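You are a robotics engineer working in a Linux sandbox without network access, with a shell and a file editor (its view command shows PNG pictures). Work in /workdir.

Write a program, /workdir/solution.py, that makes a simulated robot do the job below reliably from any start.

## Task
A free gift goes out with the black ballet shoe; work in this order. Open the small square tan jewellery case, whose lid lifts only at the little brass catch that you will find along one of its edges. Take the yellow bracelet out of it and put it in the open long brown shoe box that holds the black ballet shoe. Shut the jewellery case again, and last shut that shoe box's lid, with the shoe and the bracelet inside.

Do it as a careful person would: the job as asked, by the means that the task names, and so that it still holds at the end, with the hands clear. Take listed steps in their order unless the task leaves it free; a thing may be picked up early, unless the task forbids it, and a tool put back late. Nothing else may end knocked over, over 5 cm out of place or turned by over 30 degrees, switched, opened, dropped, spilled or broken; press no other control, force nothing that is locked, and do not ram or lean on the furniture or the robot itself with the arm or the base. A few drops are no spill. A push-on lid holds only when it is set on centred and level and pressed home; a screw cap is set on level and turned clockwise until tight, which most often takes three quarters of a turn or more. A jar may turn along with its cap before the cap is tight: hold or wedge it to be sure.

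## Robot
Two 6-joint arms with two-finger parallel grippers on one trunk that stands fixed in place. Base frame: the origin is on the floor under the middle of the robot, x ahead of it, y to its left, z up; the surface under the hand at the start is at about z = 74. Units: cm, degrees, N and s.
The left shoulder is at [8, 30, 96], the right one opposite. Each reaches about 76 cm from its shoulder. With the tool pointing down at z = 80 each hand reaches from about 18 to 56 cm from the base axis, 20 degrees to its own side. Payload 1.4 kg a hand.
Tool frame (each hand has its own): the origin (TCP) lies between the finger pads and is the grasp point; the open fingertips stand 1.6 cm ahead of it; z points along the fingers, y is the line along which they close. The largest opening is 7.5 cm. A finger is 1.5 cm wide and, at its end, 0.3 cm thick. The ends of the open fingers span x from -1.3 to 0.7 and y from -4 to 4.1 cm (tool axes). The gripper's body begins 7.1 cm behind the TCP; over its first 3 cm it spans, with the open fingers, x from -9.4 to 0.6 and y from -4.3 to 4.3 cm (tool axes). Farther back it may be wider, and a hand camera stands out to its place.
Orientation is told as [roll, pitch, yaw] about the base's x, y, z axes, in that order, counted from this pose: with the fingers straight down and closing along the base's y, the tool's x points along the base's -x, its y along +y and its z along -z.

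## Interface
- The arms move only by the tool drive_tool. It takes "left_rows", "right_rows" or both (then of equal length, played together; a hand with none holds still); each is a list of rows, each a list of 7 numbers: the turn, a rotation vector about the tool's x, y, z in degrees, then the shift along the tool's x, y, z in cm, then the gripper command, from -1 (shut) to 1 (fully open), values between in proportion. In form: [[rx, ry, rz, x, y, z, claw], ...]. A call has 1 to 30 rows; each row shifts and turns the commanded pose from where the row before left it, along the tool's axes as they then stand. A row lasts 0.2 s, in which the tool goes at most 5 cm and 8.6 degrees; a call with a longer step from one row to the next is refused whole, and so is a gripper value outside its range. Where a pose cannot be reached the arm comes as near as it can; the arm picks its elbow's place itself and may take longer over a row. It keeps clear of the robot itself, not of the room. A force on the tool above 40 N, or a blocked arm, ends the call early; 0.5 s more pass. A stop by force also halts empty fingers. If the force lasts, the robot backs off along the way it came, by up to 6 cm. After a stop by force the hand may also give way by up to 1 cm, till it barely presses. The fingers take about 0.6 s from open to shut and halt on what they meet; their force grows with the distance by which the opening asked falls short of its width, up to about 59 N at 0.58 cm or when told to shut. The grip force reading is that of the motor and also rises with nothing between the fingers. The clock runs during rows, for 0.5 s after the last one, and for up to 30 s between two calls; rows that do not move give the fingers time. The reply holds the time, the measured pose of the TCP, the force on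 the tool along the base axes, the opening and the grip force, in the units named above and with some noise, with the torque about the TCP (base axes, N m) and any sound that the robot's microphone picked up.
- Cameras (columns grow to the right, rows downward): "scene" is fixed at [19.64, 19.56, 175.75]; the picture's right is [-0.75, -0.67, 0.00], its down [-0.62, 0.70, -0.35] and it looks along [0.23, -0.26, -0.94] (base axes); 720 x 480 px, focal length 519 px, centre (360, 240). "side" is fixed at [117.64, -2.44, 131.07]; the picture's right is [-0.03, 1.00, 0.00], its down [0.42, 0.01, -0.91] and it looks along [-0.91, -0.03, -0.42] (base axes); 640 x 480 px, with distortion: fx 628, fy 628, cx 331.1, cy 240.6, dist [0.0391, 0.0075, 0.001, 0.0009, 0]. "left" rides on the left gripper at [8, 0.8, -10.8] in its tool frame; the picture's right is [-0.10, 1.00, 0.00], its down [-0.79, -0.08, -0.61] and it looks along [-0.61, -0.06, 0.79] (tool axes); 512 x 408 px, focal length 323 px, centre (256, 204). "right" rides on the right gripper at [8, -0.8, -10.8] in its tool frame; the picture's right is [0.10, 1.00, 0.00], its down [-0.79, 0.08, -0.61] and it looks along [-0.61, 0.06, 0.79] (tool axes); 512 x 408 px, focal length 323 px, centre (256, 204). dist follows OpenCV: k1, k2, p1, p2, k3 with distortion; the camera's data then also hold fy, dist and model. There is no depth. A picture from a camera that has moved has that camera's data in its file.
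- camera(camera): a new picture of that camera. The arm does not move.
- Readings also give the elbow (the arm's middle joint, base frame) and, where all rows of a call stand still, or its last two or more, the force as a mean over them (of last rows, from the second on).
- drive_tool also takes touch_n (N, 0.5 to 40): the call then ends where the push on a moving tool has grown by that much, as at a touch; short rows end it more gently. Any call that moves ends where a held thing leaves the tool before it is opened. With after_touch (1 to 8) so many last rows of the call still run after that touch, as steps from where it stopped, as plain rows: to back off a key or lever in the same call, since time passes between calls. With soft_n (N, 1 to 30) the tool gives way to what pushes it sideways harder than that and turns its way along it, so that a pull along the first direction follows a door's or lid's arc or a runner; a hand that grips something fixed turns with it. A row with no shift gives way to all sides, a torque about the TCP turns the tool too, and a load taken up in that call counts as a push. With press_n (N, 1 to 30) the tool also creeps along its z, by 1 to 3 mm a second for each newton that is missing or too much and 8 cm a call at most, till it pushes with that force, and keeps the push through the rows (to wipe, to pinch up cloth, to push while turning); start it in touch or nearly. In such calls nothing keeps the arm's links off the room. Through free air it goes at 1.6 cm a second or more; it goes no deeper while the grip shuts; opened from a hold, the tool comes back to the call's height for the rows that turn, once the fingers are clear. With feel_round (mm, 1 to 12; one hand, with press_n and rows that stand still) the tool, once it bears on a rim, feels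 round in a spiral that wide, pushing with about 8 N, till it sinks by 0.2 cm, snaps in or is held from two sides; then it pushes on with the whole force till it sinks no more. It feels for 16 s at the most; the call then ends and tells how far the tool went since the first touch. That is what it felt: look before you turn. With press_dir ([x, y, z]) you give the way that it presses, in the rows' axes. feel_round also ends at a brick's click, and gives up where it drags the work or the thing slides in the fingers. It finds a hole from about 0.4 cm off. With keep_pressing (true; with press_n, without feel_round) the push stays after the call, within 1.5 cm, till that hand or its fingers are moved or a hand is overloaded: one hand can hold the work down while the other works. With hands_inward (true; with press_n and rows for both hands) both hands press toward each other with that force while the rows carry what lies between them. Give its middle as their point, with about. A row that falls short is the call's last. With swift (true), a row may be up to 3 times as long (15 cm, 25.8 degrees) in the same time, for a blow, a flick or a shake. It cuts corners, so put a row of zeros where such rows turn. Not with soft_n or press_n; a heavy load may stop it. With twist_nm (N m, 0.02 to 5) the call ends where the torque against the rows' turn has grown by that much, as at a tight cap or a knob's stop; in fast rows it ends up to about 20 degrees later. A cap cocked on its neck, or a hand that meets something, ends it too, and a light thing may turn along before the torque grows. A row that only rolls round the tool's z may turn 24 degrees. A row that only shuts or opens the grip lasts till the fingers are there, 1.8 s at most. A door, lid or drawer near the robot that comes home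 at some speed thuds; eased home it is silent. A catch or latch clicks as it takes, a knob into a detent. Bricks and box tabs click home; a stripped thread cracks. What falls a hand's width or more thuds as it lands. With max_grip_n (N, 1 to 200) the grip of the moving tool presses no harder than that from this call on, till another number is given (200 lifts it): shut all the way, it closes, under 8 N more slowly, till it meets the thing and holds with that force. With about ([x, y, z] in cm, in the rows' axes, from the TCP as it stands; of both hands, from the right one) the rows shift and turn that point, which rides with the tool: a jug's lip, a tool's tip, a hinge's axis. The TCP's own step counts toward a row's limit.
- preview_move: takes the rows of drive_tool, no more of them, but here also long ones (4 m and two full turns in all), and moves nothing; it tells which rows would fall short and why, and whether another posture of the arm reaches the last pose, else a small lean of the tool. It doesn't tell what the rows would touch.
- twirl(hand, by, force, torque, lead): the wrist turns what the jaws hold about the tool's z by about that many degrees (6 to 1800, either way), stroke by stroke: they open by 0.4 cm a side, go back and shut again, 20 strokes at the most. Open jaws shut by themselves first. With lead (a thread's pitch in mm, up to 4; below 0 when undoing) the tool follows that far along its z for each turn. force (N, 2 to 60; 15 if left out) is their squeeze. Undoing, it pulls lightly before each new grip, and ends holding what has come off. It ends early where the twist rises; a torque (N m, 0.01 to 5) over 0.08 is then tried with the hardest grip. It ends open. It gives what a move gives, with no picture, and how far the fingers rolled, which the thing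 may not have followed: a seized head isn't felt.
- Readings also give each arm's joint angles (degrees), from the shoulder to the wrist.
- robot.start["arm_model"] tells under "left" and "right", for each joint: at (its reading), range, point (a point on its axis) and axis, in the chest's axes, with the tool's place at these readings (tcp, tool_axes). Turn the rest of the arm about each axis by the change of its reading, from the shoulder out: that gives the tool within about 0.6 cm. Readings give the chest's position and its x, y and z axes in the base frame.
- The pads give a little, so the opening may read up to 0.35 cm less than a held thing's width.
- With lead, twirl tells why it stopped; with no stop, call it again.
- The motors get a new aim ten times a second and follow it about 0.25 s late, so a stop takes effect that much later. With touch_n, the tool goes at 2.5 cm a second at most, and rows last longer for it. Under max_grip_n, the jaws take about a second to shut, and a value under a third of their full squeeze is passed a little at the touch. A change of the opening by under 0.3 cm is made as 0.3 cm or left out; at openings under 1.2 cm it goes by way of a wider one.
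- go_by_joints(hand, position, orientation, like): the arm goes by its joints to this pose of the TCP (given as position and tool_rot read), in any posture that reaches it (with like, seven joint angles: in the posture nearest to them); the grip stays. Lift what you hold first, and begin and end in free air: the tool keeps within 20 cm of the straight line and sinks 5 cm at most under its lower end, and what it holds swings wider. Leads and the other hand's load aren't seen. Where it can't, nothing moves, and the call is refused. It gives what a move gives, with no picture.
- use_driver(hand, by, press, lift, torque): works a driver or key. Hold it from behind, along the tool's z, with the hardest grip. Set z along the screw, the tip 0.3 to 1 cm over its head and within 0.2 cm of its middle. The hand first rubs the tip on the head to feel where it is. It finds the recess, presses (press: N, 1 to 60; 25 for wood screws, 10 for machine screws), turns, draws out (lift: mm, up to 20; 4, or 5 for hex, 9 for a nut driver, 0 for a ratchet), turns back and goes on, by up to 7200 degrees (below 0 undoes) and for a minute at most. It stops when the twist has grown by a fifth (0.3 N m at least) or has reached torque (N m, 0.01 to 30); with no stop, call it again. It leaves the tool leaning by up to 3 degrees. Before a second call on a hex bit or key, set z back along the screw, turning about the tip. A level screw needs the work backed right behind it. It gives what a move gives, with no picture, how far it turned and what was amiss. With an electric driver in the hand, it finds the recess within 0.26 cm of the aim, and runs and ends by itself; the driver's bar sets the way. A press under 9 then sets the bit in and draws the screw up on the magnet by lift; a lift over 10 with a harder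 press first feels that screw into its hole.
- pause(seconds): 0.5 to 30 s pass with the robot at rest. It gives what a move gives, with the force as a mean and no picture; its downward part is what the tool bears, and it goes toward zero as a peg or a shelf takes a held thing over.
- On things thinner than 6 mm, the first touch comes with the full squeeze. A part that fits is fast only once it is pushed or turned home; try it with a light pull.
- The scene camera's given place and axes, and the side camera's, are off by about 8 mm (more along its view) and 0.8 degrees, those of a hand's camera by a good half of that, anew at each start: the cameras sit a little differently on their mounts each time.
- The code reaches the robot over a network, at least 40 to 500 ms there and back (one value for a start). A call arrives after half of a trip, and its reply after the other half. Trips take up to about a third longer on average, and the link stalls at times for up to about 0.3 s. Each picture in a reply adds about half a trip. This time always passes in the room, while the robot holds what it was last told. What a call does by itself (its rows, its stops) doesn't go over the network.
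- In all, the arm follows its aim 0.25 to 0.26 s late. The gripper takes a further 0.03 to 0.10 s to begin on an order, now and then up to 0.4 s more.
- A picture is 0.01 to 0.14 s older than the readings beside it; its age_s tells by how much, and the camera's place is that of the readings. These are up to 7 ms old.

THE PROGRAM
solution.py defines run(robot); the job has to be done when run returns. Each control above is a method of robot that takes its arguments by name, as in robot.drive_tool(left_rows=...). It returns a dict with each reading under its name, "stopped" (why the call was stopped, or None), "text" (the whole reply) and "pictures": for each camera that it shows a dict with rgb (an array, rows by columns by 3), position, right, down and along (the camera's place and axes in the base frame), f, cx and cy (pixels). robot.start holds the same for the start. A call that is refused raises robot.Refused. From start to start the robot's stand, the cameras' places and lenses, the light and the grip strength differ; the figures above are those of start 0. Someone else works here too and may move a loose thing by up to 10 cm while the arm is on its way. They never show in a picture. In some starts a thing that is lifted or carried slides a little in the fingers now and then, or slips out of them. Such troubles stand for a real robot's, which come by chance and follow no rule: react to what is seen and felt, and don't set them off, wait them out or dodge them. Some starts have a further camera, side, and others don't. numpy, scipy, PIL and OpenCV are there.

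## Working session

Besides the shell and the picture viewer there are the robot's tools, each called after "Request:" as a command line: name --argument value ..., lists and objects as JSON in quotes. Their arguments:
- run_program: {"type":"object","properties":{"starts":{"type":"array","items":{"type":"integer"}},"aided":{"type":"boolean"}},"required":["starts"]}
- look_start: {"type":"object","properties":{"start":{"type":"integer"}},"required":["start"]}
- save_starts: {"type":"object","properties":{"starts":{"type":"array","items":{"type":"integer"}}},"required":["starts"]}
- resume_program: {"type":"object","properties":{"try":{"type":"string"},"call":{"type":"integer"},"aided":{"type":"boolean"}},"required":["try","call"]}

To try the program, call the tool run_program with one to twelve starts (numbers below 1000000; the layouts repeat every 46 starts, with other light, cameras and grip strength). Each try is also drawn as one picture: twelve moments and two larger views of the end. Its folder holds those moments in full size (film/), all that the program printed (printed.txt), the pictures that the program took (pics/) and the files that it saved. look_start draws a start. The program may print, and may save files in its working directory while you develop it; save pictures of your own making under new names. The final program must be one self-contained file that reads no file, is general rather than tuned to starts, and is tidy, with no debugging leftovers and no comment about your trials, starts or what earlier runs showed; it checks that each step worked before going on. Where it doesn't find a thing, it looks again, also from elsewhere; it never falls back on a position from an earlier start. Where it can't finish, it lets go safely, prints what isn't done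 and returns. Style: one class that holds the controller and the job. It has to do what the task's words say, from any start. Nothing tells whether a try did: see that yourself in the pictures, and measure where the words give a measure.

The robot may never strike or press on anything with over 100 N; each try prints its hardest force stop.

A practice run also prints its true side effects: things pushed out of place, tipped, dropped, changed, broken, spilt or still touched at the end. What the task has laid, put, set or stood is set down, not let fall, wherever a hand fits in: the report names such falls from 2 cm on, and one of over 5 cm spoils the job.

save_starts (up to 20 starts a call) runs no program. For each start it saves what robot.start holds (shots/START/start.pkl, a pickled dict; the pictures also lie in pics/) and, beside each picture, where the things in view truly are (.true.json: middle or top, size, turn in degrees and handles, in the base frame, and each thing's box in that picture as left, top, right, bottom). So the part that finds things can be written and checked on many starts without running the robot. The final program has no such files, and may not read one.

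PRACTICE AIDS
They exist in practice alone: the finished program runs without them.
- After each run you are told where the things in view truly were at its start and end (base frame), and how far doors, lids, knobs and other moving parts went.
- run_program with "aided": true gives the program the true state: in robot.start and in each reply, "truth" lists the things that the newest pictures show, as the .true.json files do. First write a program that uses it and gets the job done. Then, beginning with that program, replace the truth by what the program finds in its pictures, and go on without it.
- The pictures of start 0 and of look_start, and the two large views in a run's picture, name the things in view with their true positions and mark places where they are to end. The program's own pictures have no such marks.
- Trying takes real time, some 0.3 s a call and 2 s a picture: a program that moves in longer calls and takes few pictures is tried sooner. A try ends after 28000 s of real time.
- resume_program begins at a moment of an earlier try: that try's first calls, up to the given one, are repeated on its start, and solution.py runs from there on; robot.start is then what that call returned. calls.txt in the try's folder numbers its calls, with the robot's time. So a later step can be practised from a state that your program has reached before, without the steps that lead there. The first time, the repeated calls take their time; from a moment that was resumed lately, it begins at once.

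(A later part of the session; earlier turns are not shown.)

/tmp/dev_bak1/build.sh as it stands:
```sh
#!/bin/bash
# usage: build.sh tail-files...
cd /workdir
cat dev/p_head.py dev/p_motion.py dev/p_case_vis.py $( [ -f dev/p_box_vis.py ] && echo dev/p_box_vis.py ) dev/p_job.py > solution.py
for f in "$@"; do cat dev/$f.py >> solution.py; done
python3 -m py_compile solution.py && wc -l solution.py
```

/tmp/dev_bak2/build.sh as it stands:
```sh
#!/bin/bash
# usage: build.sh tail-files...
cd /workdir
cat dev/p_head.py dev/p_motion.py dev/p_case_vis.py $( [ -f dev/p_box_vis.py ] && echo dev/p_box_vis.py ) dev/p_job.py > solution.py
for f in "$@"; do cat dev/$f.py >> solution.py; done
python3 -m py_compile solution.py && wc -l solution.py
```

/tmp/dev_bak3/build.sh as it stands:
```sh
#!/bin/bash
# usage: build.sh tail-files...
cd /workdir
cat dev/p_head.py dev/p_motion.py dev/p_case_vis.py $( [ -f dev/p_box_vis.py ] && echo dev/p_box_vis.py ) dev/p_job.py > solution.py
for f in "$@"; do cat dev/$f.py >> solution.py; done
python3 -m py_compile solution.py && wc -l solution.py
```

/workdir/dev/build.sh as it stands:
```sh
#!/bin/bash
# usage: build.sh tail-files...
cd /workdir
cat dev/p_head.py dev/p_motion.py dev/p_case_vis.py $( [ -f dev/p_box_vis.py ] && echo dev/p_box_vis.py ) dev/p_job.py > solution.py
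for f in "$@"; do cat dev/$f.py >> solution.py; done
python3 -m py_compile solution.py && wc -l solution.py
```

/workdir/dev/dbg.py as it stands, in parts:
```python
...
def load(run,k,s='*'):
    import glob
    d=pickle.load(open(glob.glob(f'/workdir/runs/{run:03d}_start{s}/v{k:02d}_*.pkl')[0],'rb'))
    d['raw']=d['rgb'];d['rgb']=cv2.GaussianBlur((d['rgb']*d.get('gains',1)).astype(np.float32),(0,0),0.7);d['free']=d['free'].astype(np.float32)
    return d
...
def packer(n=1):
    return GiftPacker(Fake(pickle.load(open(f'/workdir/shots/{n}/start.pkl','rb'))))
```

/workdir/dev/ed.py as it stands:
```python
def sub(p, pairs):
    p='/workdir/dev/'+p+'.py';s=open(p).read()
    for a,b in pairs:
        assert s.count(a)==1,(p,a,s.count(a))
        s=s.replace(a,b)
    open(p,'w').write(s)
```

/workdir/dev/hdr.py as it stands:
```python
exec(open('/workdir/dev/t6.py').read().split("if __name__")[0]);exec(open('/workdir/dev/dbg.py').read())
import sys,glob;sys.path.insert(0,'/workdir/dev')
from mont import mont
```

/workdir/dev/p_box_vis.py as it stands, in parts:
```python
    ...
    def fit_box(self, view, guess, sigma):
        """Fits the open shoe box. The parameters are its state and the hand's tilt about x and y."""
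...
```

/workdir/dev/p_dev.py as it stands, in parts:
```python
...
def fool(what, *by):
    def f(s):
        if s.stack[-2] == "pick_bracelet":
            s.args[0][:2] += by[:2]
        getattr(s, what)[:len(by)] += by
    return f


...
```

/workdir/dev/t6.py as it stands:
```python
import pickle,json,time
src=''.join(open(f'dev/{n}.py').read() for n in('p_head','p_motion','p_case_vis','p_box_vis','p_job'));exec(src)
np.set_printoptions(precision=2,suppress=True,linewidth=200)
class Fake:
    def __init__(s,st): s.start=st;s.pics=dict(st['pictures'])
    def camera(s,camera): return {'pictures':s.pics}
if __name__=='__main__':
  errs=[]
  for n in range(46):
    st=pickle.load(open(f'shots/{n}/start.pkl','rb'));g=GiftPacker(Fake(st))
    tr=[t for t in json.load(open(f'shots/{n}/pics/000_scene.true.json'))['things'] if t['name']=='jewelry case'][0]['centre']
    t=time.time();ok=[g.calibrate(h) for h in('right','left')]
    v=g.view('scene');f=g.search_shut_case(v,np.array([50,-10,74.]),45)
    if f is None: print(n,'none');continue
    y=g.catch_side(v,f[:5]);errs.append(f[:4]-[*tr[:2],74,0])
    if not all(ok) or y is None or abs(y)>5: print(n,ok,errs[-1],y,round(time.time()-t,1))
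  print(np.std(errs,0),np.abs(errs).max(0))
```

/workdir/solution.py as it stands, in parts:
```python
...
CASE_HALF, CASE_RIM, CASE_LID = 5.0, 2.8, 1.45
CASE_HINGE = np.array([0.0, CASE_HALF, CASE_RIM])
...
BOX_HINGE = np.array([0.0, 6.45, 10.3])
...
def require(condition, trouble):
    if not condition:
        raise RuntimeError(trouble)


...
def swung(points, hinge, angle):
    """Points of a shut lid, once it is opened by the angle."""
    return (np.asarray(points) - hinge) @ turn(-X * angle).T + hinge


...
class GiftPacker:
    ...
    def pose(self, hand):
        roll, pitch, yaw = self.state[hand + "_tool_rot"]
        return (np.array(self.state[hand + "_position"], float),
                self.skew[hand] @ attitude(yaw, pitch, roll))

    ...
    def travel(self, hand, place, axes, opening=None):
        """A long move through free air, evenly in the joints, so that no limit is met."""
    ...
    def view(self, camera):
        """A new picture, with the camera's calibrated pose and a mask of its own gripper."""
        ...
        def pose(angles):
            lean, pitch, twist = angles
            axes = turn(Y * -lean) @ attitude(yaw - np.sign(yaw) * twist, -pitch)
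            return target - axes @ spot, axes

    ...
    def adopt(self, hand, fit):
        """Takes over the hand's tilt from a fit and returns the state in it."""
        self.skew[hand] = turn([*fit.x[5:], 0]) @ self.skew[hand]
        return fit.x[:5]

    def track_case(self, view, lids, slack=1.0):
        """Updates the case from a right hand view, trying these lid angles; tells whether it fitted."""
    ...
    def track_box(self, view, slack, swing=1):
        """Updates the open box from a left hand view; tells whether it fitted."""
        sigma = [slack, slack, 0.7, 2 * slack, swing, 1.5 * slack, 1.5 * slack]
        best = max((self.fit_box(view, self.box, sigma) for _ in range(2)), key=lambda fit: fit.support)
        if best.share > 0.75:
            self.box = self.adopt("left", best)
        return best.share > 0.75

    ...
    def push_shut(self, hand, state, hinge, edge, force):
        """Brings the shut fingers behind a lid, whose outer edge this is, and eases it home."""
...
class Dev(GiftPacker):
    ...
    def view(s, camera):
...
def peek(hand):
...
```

```bash
cd /workdir; python3 - <<'E'
import cv2,json,glob
import numpy as np
ims=[]
for n in range(46):
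    f=f'shots/{n}/pics/000_side.png'
    try: t=json.load(open(f.replace('.png','.true.json')))['things']
    except Exception: continue
    b=[x for x in t if 'long' in x['name'] and 'box' in x]
    if not b: continue
    B=np.array([x['box'] for x in b]); l,tp,r,bt=B[:,0].min(),B[:,1].min(),B[:,2].max(),B[:,3].max()
    im=cv2.imread(f); cx,cy=int((l+r)/2),int((tp+bt)/2)
    c=im[max(cy-100,0):cy+100,max(cx-110,0):cx+110]
    ims.append(cv2.resize(c,(660,600),interpolation=cv2.INTER_CUBIC))
    if len(ims)==2: break
cv2.imwrite('/tmp/o.png',np.hstack(ims))
E
```

```text
(no output)
```

View /tmp/o.png

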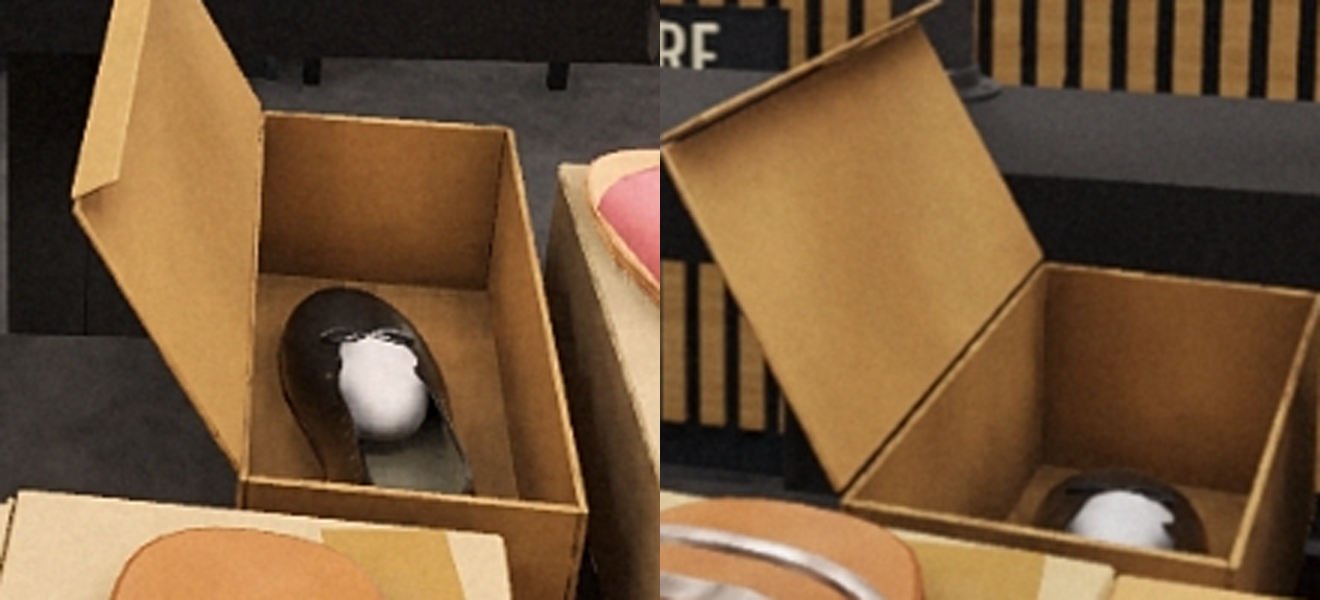

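```bash
cd /workdir; nproc; cat > /tmp/a.py <<'E'
exec(open('/workdir/dev/hdr.py').read())
from multiprocessing import Pool
def job(a):
    run,s,k=a
    g=packer(25); d=load(run,k,s); out=[]
    rng=np.random.default_rng(s*100+k)
    for sw in (1,5,15):
        sig=[1,1,.7,2,sw,1.5,1.5]
        f=max((g.fit_box(d,d['box'],sig) for _ in range(2)),key=lambda f:f.support)
        r=[f.share,*(f.x[:4]-d['box'][:4]),f.x[4]]
        for sh in ([6,0],[-6,0],[0,5],[0,-5]):
            b=d['box']+[*sh,0,0,0]
            f2=max((g.fit_box(d,b,sig) for _ in range(2)),key=lambda f:f.support)
            r+= [f2.share if np.linalg.norm(f2.x[:2]-f.x[:2])>1.5 else 0]
        out.append(r)
    return a,d['step'][-1],np.array(out)
jobs=[]
for run,ss in ((19,range(110,118)),(16,range(100,110))):
  for s in ss:
    for f in sorted(glob.glob(f'runs/{run:03d}_start{s}/v*_left.pkl')):
        k=int(f.split('/v')[1][:2]); d=pickle.load(open(f,'rb'))
        if d['step'] and d['step'][-1] in('set_down','hook'): jobs.append((run,s,k))
with Pool(4) as p: R=p.map(job,jobs)
pickle.dump(R,open('/tmp/R.pkl','wb'))
for st in('set_down','hook'):
    A=np.array([r[2] for r in R if r[1]==st])
    for i in range(3):
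        print(st,i,'share low',np.sort(A[:,i,0])[:6],'dev vs sw1',np.abs(A[:,i,1:5]-A[:,0,1:5]).max(0),'lid',A[:,i,5].min().round(),A[:,i,5].max().round(),'false',(A[:,i,6:]>0.75).mean(0))
E
time OMP_NUM_THREADS=1 timeout 560 python3 /tmp/a.py
```

```text
2
set_down 0 share low [0.71 0.78 0.83 0.85 0.85 0.86] dev vs sw1 [0. 0. 0. 0.] lid 114.0 124.0 false [0.07 0.   0.   0.  ]
set_down 1 share low [0.84 0.84 0.85 0.86 0.87 0.88] dev vs sw1 [0.74 0.3  0.25 0.44] lid 114.0 124.0 false [0.07 0.   0.   0.02]
set_down 2 share low [0.82 0.83 0.86 0.87 0.88 0.88] dev vs sw1 [0.37 0.32 0.27 0.39] lid 114.0 124.0 false [0.07 0.   0.04 0.07]
hook 0 share low [0.83 0.89 0.89 0.92 0.92 0.93] dev vs sw1 [0. 0. 0. 0.] lid 115.0 121.0 false [0.62 0.   0.   0.  ]
hook 1 share low [0.89 0.91 0.91 0.92 0.93 0.95] dev vs sw1 [0.48 0.16 0.27 0.25] lid 120.0 121.0 false [0.88 0.   0.12 0.  ]
hook 2 share low [0.89 0.89 0.91 0.92 0.93 0.93] dev vs sw1 [0.51 0.17 0.29 0.26] lid 120.0 121.0 false [0.75 0.   0.   0.  ]
real	4m48.781s
user	8m51.269s
sys	0m6.753s
```

```bash
cd /workdir/dev; cp -r /workdir/dev /tmp/dev_bak4; cat ed.py; python3 - <<'E'
from ed import sub
sub('p_box_vis',[("def track_box(self, view, slack, swing=1):","def track_box(self, view, slack=1.0, swing=5):"),
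 ("""            self.box = self.adopt("left", best)""","""            self.box[:] = self.adopt("left", best)""")])
sub('p_case_vis',[("""            self.case = self.adopt("right", best)""","""            self.case[:] = self.adopt("right", best)""")])
sub('p_job',[("""require(self.track_box(self.view("left"), 1.0), "the shoe box has moved")""","""require(self.track_box(self.view("left")), "the shoe box has moved")"""),
('''    def push_shut(self, hand, state, hinge, edge, force):
        """Brings the shut fingers behind a lid, whose outer edge this is, and eases it home."""
''','''    def push_shut(self, hand, state, track, hinge, edge, force):
        """Brings the shut fingers behind a lid, whose outer edge this is, and eases it home.

        track(view) updates the state from a view and tells whether it fitted.
        """
'''),
('''        top, contact = swung(edge, hinge, state[4]), edge + Y * 2
''','''        top, contact, upright = swung(edge, hinge, state[4]), edge + Y * 2, state[4] > 45
'''),
("[:3 if state[4] > 45 else 2]","[:3 if upright else 2]"),
('''        self.travel(hand, *pose(lean, approach[0]))
''','''        self.travel(hand, *pose(lean, approach[0]))
        require(not upright or track(self.view(hand)), "the lid has moved")
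'''),
('''        self.push_shut("right", self.case, CASE_HINGE, np.array([0, -CASE_HALF, CASE_RIM + CASE_LID]), 15)
''','''        self.push_shut("right", self.case, lambda view: self.track_case(view, [self.case[4]]),
                       CASE_HINGE, np.array([0, -CASE_HALF, CASE_RIM + CASE_LID]), 15)
'''),
('''self.push_shut("left", self.box, BOX_HINGE,''','''self.push_shut("left", self.box, self.track_box, BOX_HINGE,'''),
])
sub('p_dev',[('''ALL = [("push_shut", "move", 3, peek("right")), ("push_shut", "move", 9, peek("left"))]''','ALL = []')])
E
grep -n "self.case\b *=\|self.box\b *=" p_*.py; cd ..; dev/build.sh; awk 'length>120' solution.py; python3 -m pyflakes solution.py 2>&1 | head
```

```text
def sub(p, pairs):
    p='/workdir/dev/'+p+'.py';s=open(p).read()
    for a,b in pairs:
        assert s.count(a)==1,(p,a,s.count(a))
        s=s.replace(a,b)
    open(p,'w').write(s)
p_job.py:10:            self.box = np.r_[rough.x[:2], TABLE_Z, rough.x[3:5]]
p_job.py:44:                self.case = self.adopt("right", fit)
p_motion.py:17:        self.case = self.box = self.gap = None
1192 solution.py
python3.13: No module named pyflakes
```

```bash
cd /workdir/dev; python3 - <<'E'
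from ed import sub
sub('p_dev',[('SCENES = {}','''SCENES = {30: [("push_shut", "push_shut", 2, fool("box", 3, -6))],
          32: [("push_shut", "push_shut", 1, fool("case", 4, -6))],
          33: [("push_shut", "push_shut", 2, fool("box", -4, 5))]}''')])
E
cd ..; dev/build.sh p_dev
```

```text
1355 solution.py
```

Request:
run_program --starts '[30,32,33]' --aided true

```text
start 30: the program ran to its end; ended at 219 s after 125 calls; force stops 0; side effects: none; picture: runs/020_start30/film.png
truly, at the start (base frame, cm): jewelry case lid middle [53.0, -15.1, 78.0], turned to -0.0 degrees (shut 0.0, open 100.0); long shoe box top [46.9, 21.2, 74.3], turned -96.0 degrees; long shoe box lid middle [46.0, 11.4, 90.6], turned to 120.0 degrees (shut 0.0, open 150.0); slide sandal middle [49.9, 35.4, 87.5], turned -91.0 degrees; narrow shoe box lid middle [52.3, 35.6, 84.2], turned to -0.0 degrees (shut 0.0, open 150.0); long shoe box middle [46.1, 21.3, 79.1], turned -96.0 degrees; ballet shoe middle [46.9, 20.9, 77.4], turned -90.0 degrees; narrow shoe box middle [52.3, 34.9, 79.1], turned -93.0 degrees; jewelry case middle [53.0, -15.0, 75.4], turned 0.0 degrees; sneaker middle [54.3, 49.9, 92.8], turned -87.0 degrees; small carton lid middle [55.8, 53.2, 86.8], turned to -0.0 degrees (shut 0.0, open 150.0); small carton middle [55.8, 54.0, 80.3], turned -89.0 degrees; UV shoe sanitizer start key middle [69.4, -42.0, 79.6], slid to -0.0 (shut 0.0, open 0.5); jewelled sandal middle [79.2, 12.5, 86.7], turned -96.0 degrees; worn shoe box lid middle [78.0, 10.2, 84.2], turned to -0.0 degrees (shut 0.0, open 150.0); worn shoe box middle [78.8, 12.4, 79.1], turned -96.0 degrees
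truly, at the end (base frame, cm): jewelry case lid middle [53.6, -14.8, 78.0], turned to -0.0 degrees (shut 0.0, open 100.0); long shoe box lid middle [47.0, 21.9, 84.3], turned to -0.0 degrees (shut 0.0, open 150.0); slide sandal middle [49.9, 35.4, 87.5], turned -91.0 degrees; long shoe box middle [46.1, 21.3, 79.1], turned -96.0 degrees; narrow shoe box lid middle [52.3, 35.6, 84.2], turned to -0.0 degrees (shut 0.0, open 150.0); ballet shoe middle [46.9, 20.9, 77.4], turned -90.0 degrees; narrow shoe box middle [52.3, 34.9, 79.1], turned -93.0 degrees; sneaker middle [54.3, 49.9, 92.8], turned -87.0 degrees; small carton lid middle [55.8, 53.2, 86.8], turned to -0.0 degrees (shut 0.0, open 150.0); jewelry case middle [53.6, -14.8, 75.4], turned 1.0 degrees
truly, parts that move: jewelry case lid turns from 0 (shut) to 100 (open) degrees: -0 at the start, -0 to 90.8 on the way, -0 at the end; long shoe box lid turns from 0 (shut) to 150 (open) degrees: 120 at the start, -0 to 120.1 on the way, -0 at the end; narrow shoe box lid turns from 0 (shut) to 150 (open) degrees: -0 at the start, -0 to -0 on the way, -0 at the end; small carton lid turns from 0 (shut) to 150 (open) degrees: -0 at the start, -0 to -0 on the way, -0 at the end; UV shoe sanitizer start key slides from 0 (shut) to 5 (open) mm: -0 at the start, -0 to -0 on the way, -0 at the end; worn shoe box lid turns from 0 (shut) to 150 (open) degrees: -0 at the start, -0 to -0 on the way, -0 at the end; UV shoe sanitizer lid turns from 0 (shut) to 105 (open) degrees: -0 at the start, -0 to -0 on the way, -0 at the end
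t177.1 shut_box: the lid has moved
Done: the bracelet is in the shoe box, and both lids are shut.

start 32: the program ran to its end; ended at 228 s after 130 calls; force stops 0; side effects: none; picture: runs/020_start32/film.png
truly, at the start (base frame, cm): jewelry case lid middle [48.0, -20.1, 78.0], turned to -0.0 degrees (shut 0.0, open 100.0); long shoe box top [41.9, 16.2, 74.3], turned -96.0 degrees; long shoe box lid middle [41.0, 6.4, 90.6], turned to 120.0 degrees (shut 0.0, open 150.0); slide sandal middle [44.9, 30.4, 87.5], turned -91.0 degrees; narrow shoe box lid middle [47.3, 30.6, 84.2], turned to -0.0 degrees (shut 0.0, open 150.0); jewelry case middle [48.0, -20.0, 75.4], turned 0.0 degrees; narrow shoe box middle [47.3, 29.9, 79.1], turned -93.0 degrees; long shoe box middle [41.1, 16.3, 79.1], turned -96.0 degrees; ballet shoe middle [41.9, 15.9, 77.4], turned -90.0 degrees; sneaker middle [49.3, 44.9, 92.8], turned -87.0 degrees; small carton lid middle [50.8, 48.2, 86.8], turned to -0.0 degrees (shut 0.0, open 150.0); small carton middle [50.8, 49.0, 80.3], turned -89.0 degrees; UV shoe sanitizer start key middle [64.4, -47.0, 79.6], slid to -0.0 (shut 0.0, open 0.5); UV shoe sanitizer middle [83.2, -41.0, 81.7], turned -90.0 degrees; wash dish middle [80.0, -22.0, 76.3], turned -90.0 degrees
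truly, at the end (base frame, cm): jewelry case lid middle [47.9, -19.9, 78.0], turned to -0.0 degrees (shut 0.0, open 100.0); long shoe box lid middle [42.0, 16.9, 84.3], turned to -0.0 degrees (shut 0.0, open 150.0); jewelry case middle [47.9, -19.8, 75.4], turned -1.0 degrees; slide sandal middle [44.9, 30.4, 87.5], turned -91.0 degrees; UV shoe sanitizer start key middle [64.4, -47.0, 79.6], slid to -0.0 (shut 0.0, open 0.5); long shoe box middle [41.1, 16.3, 79.1], turned -95.0 degrees; ballet shoe middle [41.9, 15.9, 77.4], turned -90.0 degrees; narrow shoe box lid middle [47.3, 30.6, 84.2], turned to -0.0 degrees (shut 0.0, open 150.0); wash dish middle [80.0, -22.0, 76.3], turned -90.0 degrees; narrow shoe box middle [47.3, 29.9, 79.1], turned -93.0 degrees; UV shoe sanitizer middle [83.2, -41.0, 81.7], turned -90.0 degrees; sneaker middle [49.3, 44.9, 92.8], turned -87.0 degrees; worn shoe box lid middle [73.0, 5.2, 84.2], turned to -0.0 degrees (shut 0.0, open 150.0); UV shoe sanitizer lid middle [86.8, -41.0, 90.4], turned to -0.0 degrees (shut 0.0, open 105.0); jewelled sandal middle [74.2, 7.5, 86.7], turned -96.0 degrees; small carton lid middle [50.8, 48.2, 86.8], turned to -0.0 degrees (shut 0.0, open 150.0)
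truly, parts that move: jewelry case lid turns from 0 (shut) to 100 (open) degrees: -0 at the start, -0 to 97.8 on the way, -0 at the end; long shoe box lid turns from 0 (shut) to 150 (open) degrees: 120 at the start, -0 to 120.1 on the way, -0 at the end; narrow shoe box lid turns from 0 (shut) to 150 (open) degrees: -0 at the start, -0 to -0 on the way, -0 at the end; small carton lid turns from 0 (shut) to 150 (open) degrees: -0 at the start, -0 to -0 on the way, -0 at the end; UV shoe sanitizer start key slides from 0 (shut) to 5 (open) mm: -0 at the start, -0 to -0 on the way, -0 at the end; worn shoe box lid turns from 0 (shut) to 150 (open) degrees: -0 at the start, -0 to -0 on the way, -0 at the end; UV shoe sanitizer lid turns from 0 (shut) to 105 (open) degrees: -0 at the start, -0 to -0 on the way, -0 at the end
t153.1 shut_case: the lid has moved
Done: the bracelet is in the shoe box, and both lids are shut.

start 33: the program ran to its end; ended at 230 s after 125 calls; force stops 0; side effects: none; picture: runs/020_start33/film.png
truly, at the start (base frame, cm): jewelry case lid middle [53.0, -15.1, 78.0], turned to -0.0 degrees (shut 0.0, open 100.0); long shoe box top [46.9, 21.2, 74.3], turned -96.0 degrees; long shoe box lid middle [46.0, 11.4, 90.6], turned to 120.0 degrees (shut 0.0, open 150.0); slide sandal middle [49.9, 35.4, 87.5], turned -91.0 degrees; narrow shoe box lid middle [52.3, 35.6, 84.2], turned to -0.0 degrees (shut 0.0, open 150.0); long shoe box middle [46.1, 21.3, 79.1], turned -96.0 degrees; ballet shoe middle [46.9, 20.9, 77.4], turned -90.0 degrees; narrow shoe box middle [52.3, 34.9, 79.1], turned -93.0 degrees; jewelry case middle [53.0, -15.0, 75.4], turned 0.0 degrees; sneaker middle [54.3, 49.9, 92.8], turned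 -87.0 degrees; small carton lid middle [55.8, 53.2, 86.8], turned to -0.0 degrees (shut 0.0, open 150.0); small carton middle [55.8, 54.0, 80.3], turned -89.0 degrees; UV shoe sanitizer start key middle [69.4, -42.0, 79.6], slid to -0.0 (shut 0.0, open 0.5); jewelled sandal middle [79.2, 12.5, 86.7], turned -96.0 degrees; worn shoe box lid middle [78.0, 10.2, 84.2], turned to -0.0 degrees (shut 0.0, open 150.0); worn shoe box middle [78.8, 12.4, 79.1], turned -96.0 degrees
truly, at the end (base frame, cm): jewelry case lid middle [53.2, -14.8, 78.0], turned to -0.0 degrees (shut 0.0, open 100.0); long shoe box top [46.9, 21.2, 74.3], turned -95.0 degrees; long shoe box lid middle [47.0, 21.9, 84.3], turned to -0.0 degrees (shut 0.0, open 150.0); slide sandal middle [49.9, 35.4, 87.5], turned -91.0 degrees; long shoe box middle [46.1, 21.3, 79.1], turned -95.0 degrees; narrow shoe box lid middle [52.3, 35.6, 84.2], turned to -0.0 degrees (shut 0.0, open 150.0); ballet shoe middle [46.9, 20.9, 77.4], turned -90.0 degrees; narrow shoe box middle [52.3, 34.9, 79.1], turned -93.0 degrees; sneaker middle [54.3, 49.9, 92.8], turned -87.0 degrees; small carton lid middle [55.8, 53.2, 86.8], turned to -0.0 degrees (shut 0.0, open 150.0); jewelry case middle [53.2, -14.7, 75.4], turned 2.0 degrees
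truly, parts that move: jewelry case lid turns from 0 (shut) to 100 (open) degrees: -0 at the start, -0 to 93 on the way, -0 at the end; long shoe box lid turns from 0 (shut) to 150 (open) degrees: 120 at the start, -0 to 120.1 on the way, -0 at the end; narrow shoe box lid turns from 0 (shut) to 150 (open) degrees: -0 at the start, -0 to -0 on the way, -0 at the end; small carton lid turns from 0 (shut) to 150 (open) degrees: -0 at the start, -0 to -0 on the way, -0 at the end; UV shoe sanitizer start key slides from 0 (shut) to 5 (open) mm: -0 at the start, -0 to -0 on the way, -0 at the end; worn shoe box lid turns from 0 (shut) to 150 (open) degrees: -0 at the start, -0 to -0 on the way, -0 at the end; UV shoe sanitizer lid turns from 0 (shut) to 105 (open) degrees: -0 at the start, -0 to -0 on the way, -0 at the end
t182.1 shut_box: the lid has moved
Done: the bracelet is in the shoe box, and both lids are shut.
```

```bash
cd /workdir; dev/build.sh; awk 'length>120' solution.py; python3 - <<'E'
import ast,re,collections
src=open('solution.py').read(); t=ast.parse(src)
words=collections.Counter(re.findall(r'\w+',src))
defs=[]
for n in ast.walk(t):
    if isinstance(n,(ast.FunctionDef,ast.ClassDef)): defs.append(n.name)
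    if isinstance(n,(ast.Import,ast.ImportFrom)): defs+=[a.asname or a.name for a in n.names]
for n in t.body:
    if isinstance(n,ast.Assign):
        defs+=[x.id for tg in n.targets for x in ast.walk(tg) if isinstance(x,ast.Name)]
print('unused:',[d for d in defs if words[d]<2])
for f in ast.walk(t):
    if isinstance(f,ast.FunctionDef):
        loads={x.id for x in ast.walk(f) if isinstance(x,ast.Name) and isinstance(x.ctx,ast.Load)}
        names=[a.arg for a in f.args.args]+[x.id for x in ast.walk(f) if isinstance(x,ast.Name) and isinstance(x.ctx,ast.Store)]
        u=[n for n in names if n not in loads and n not in('_','self')]
        if u: print(f.name,u)
print([n.name for n in t.body if isinstance(n,ast.ClassDef)])
E
grep -n -i "truth\|pickle\|open(\|debug\|trial\b.*#\|start [0-9]\|print(" solution.py
```

```text
1192 solution.py
unused: ['__init__']
['GiftPacker']
945:    def push_case_open(self):
970:            self.push_case_open()
1169:            print(f"Trouble: {trouble}")
1186:                print("Not done:", ", ".join(name for name, _ in steps[number:]))
1188:        print("Done: the bracelet is in the shoe box, and both lids are shut.")
```

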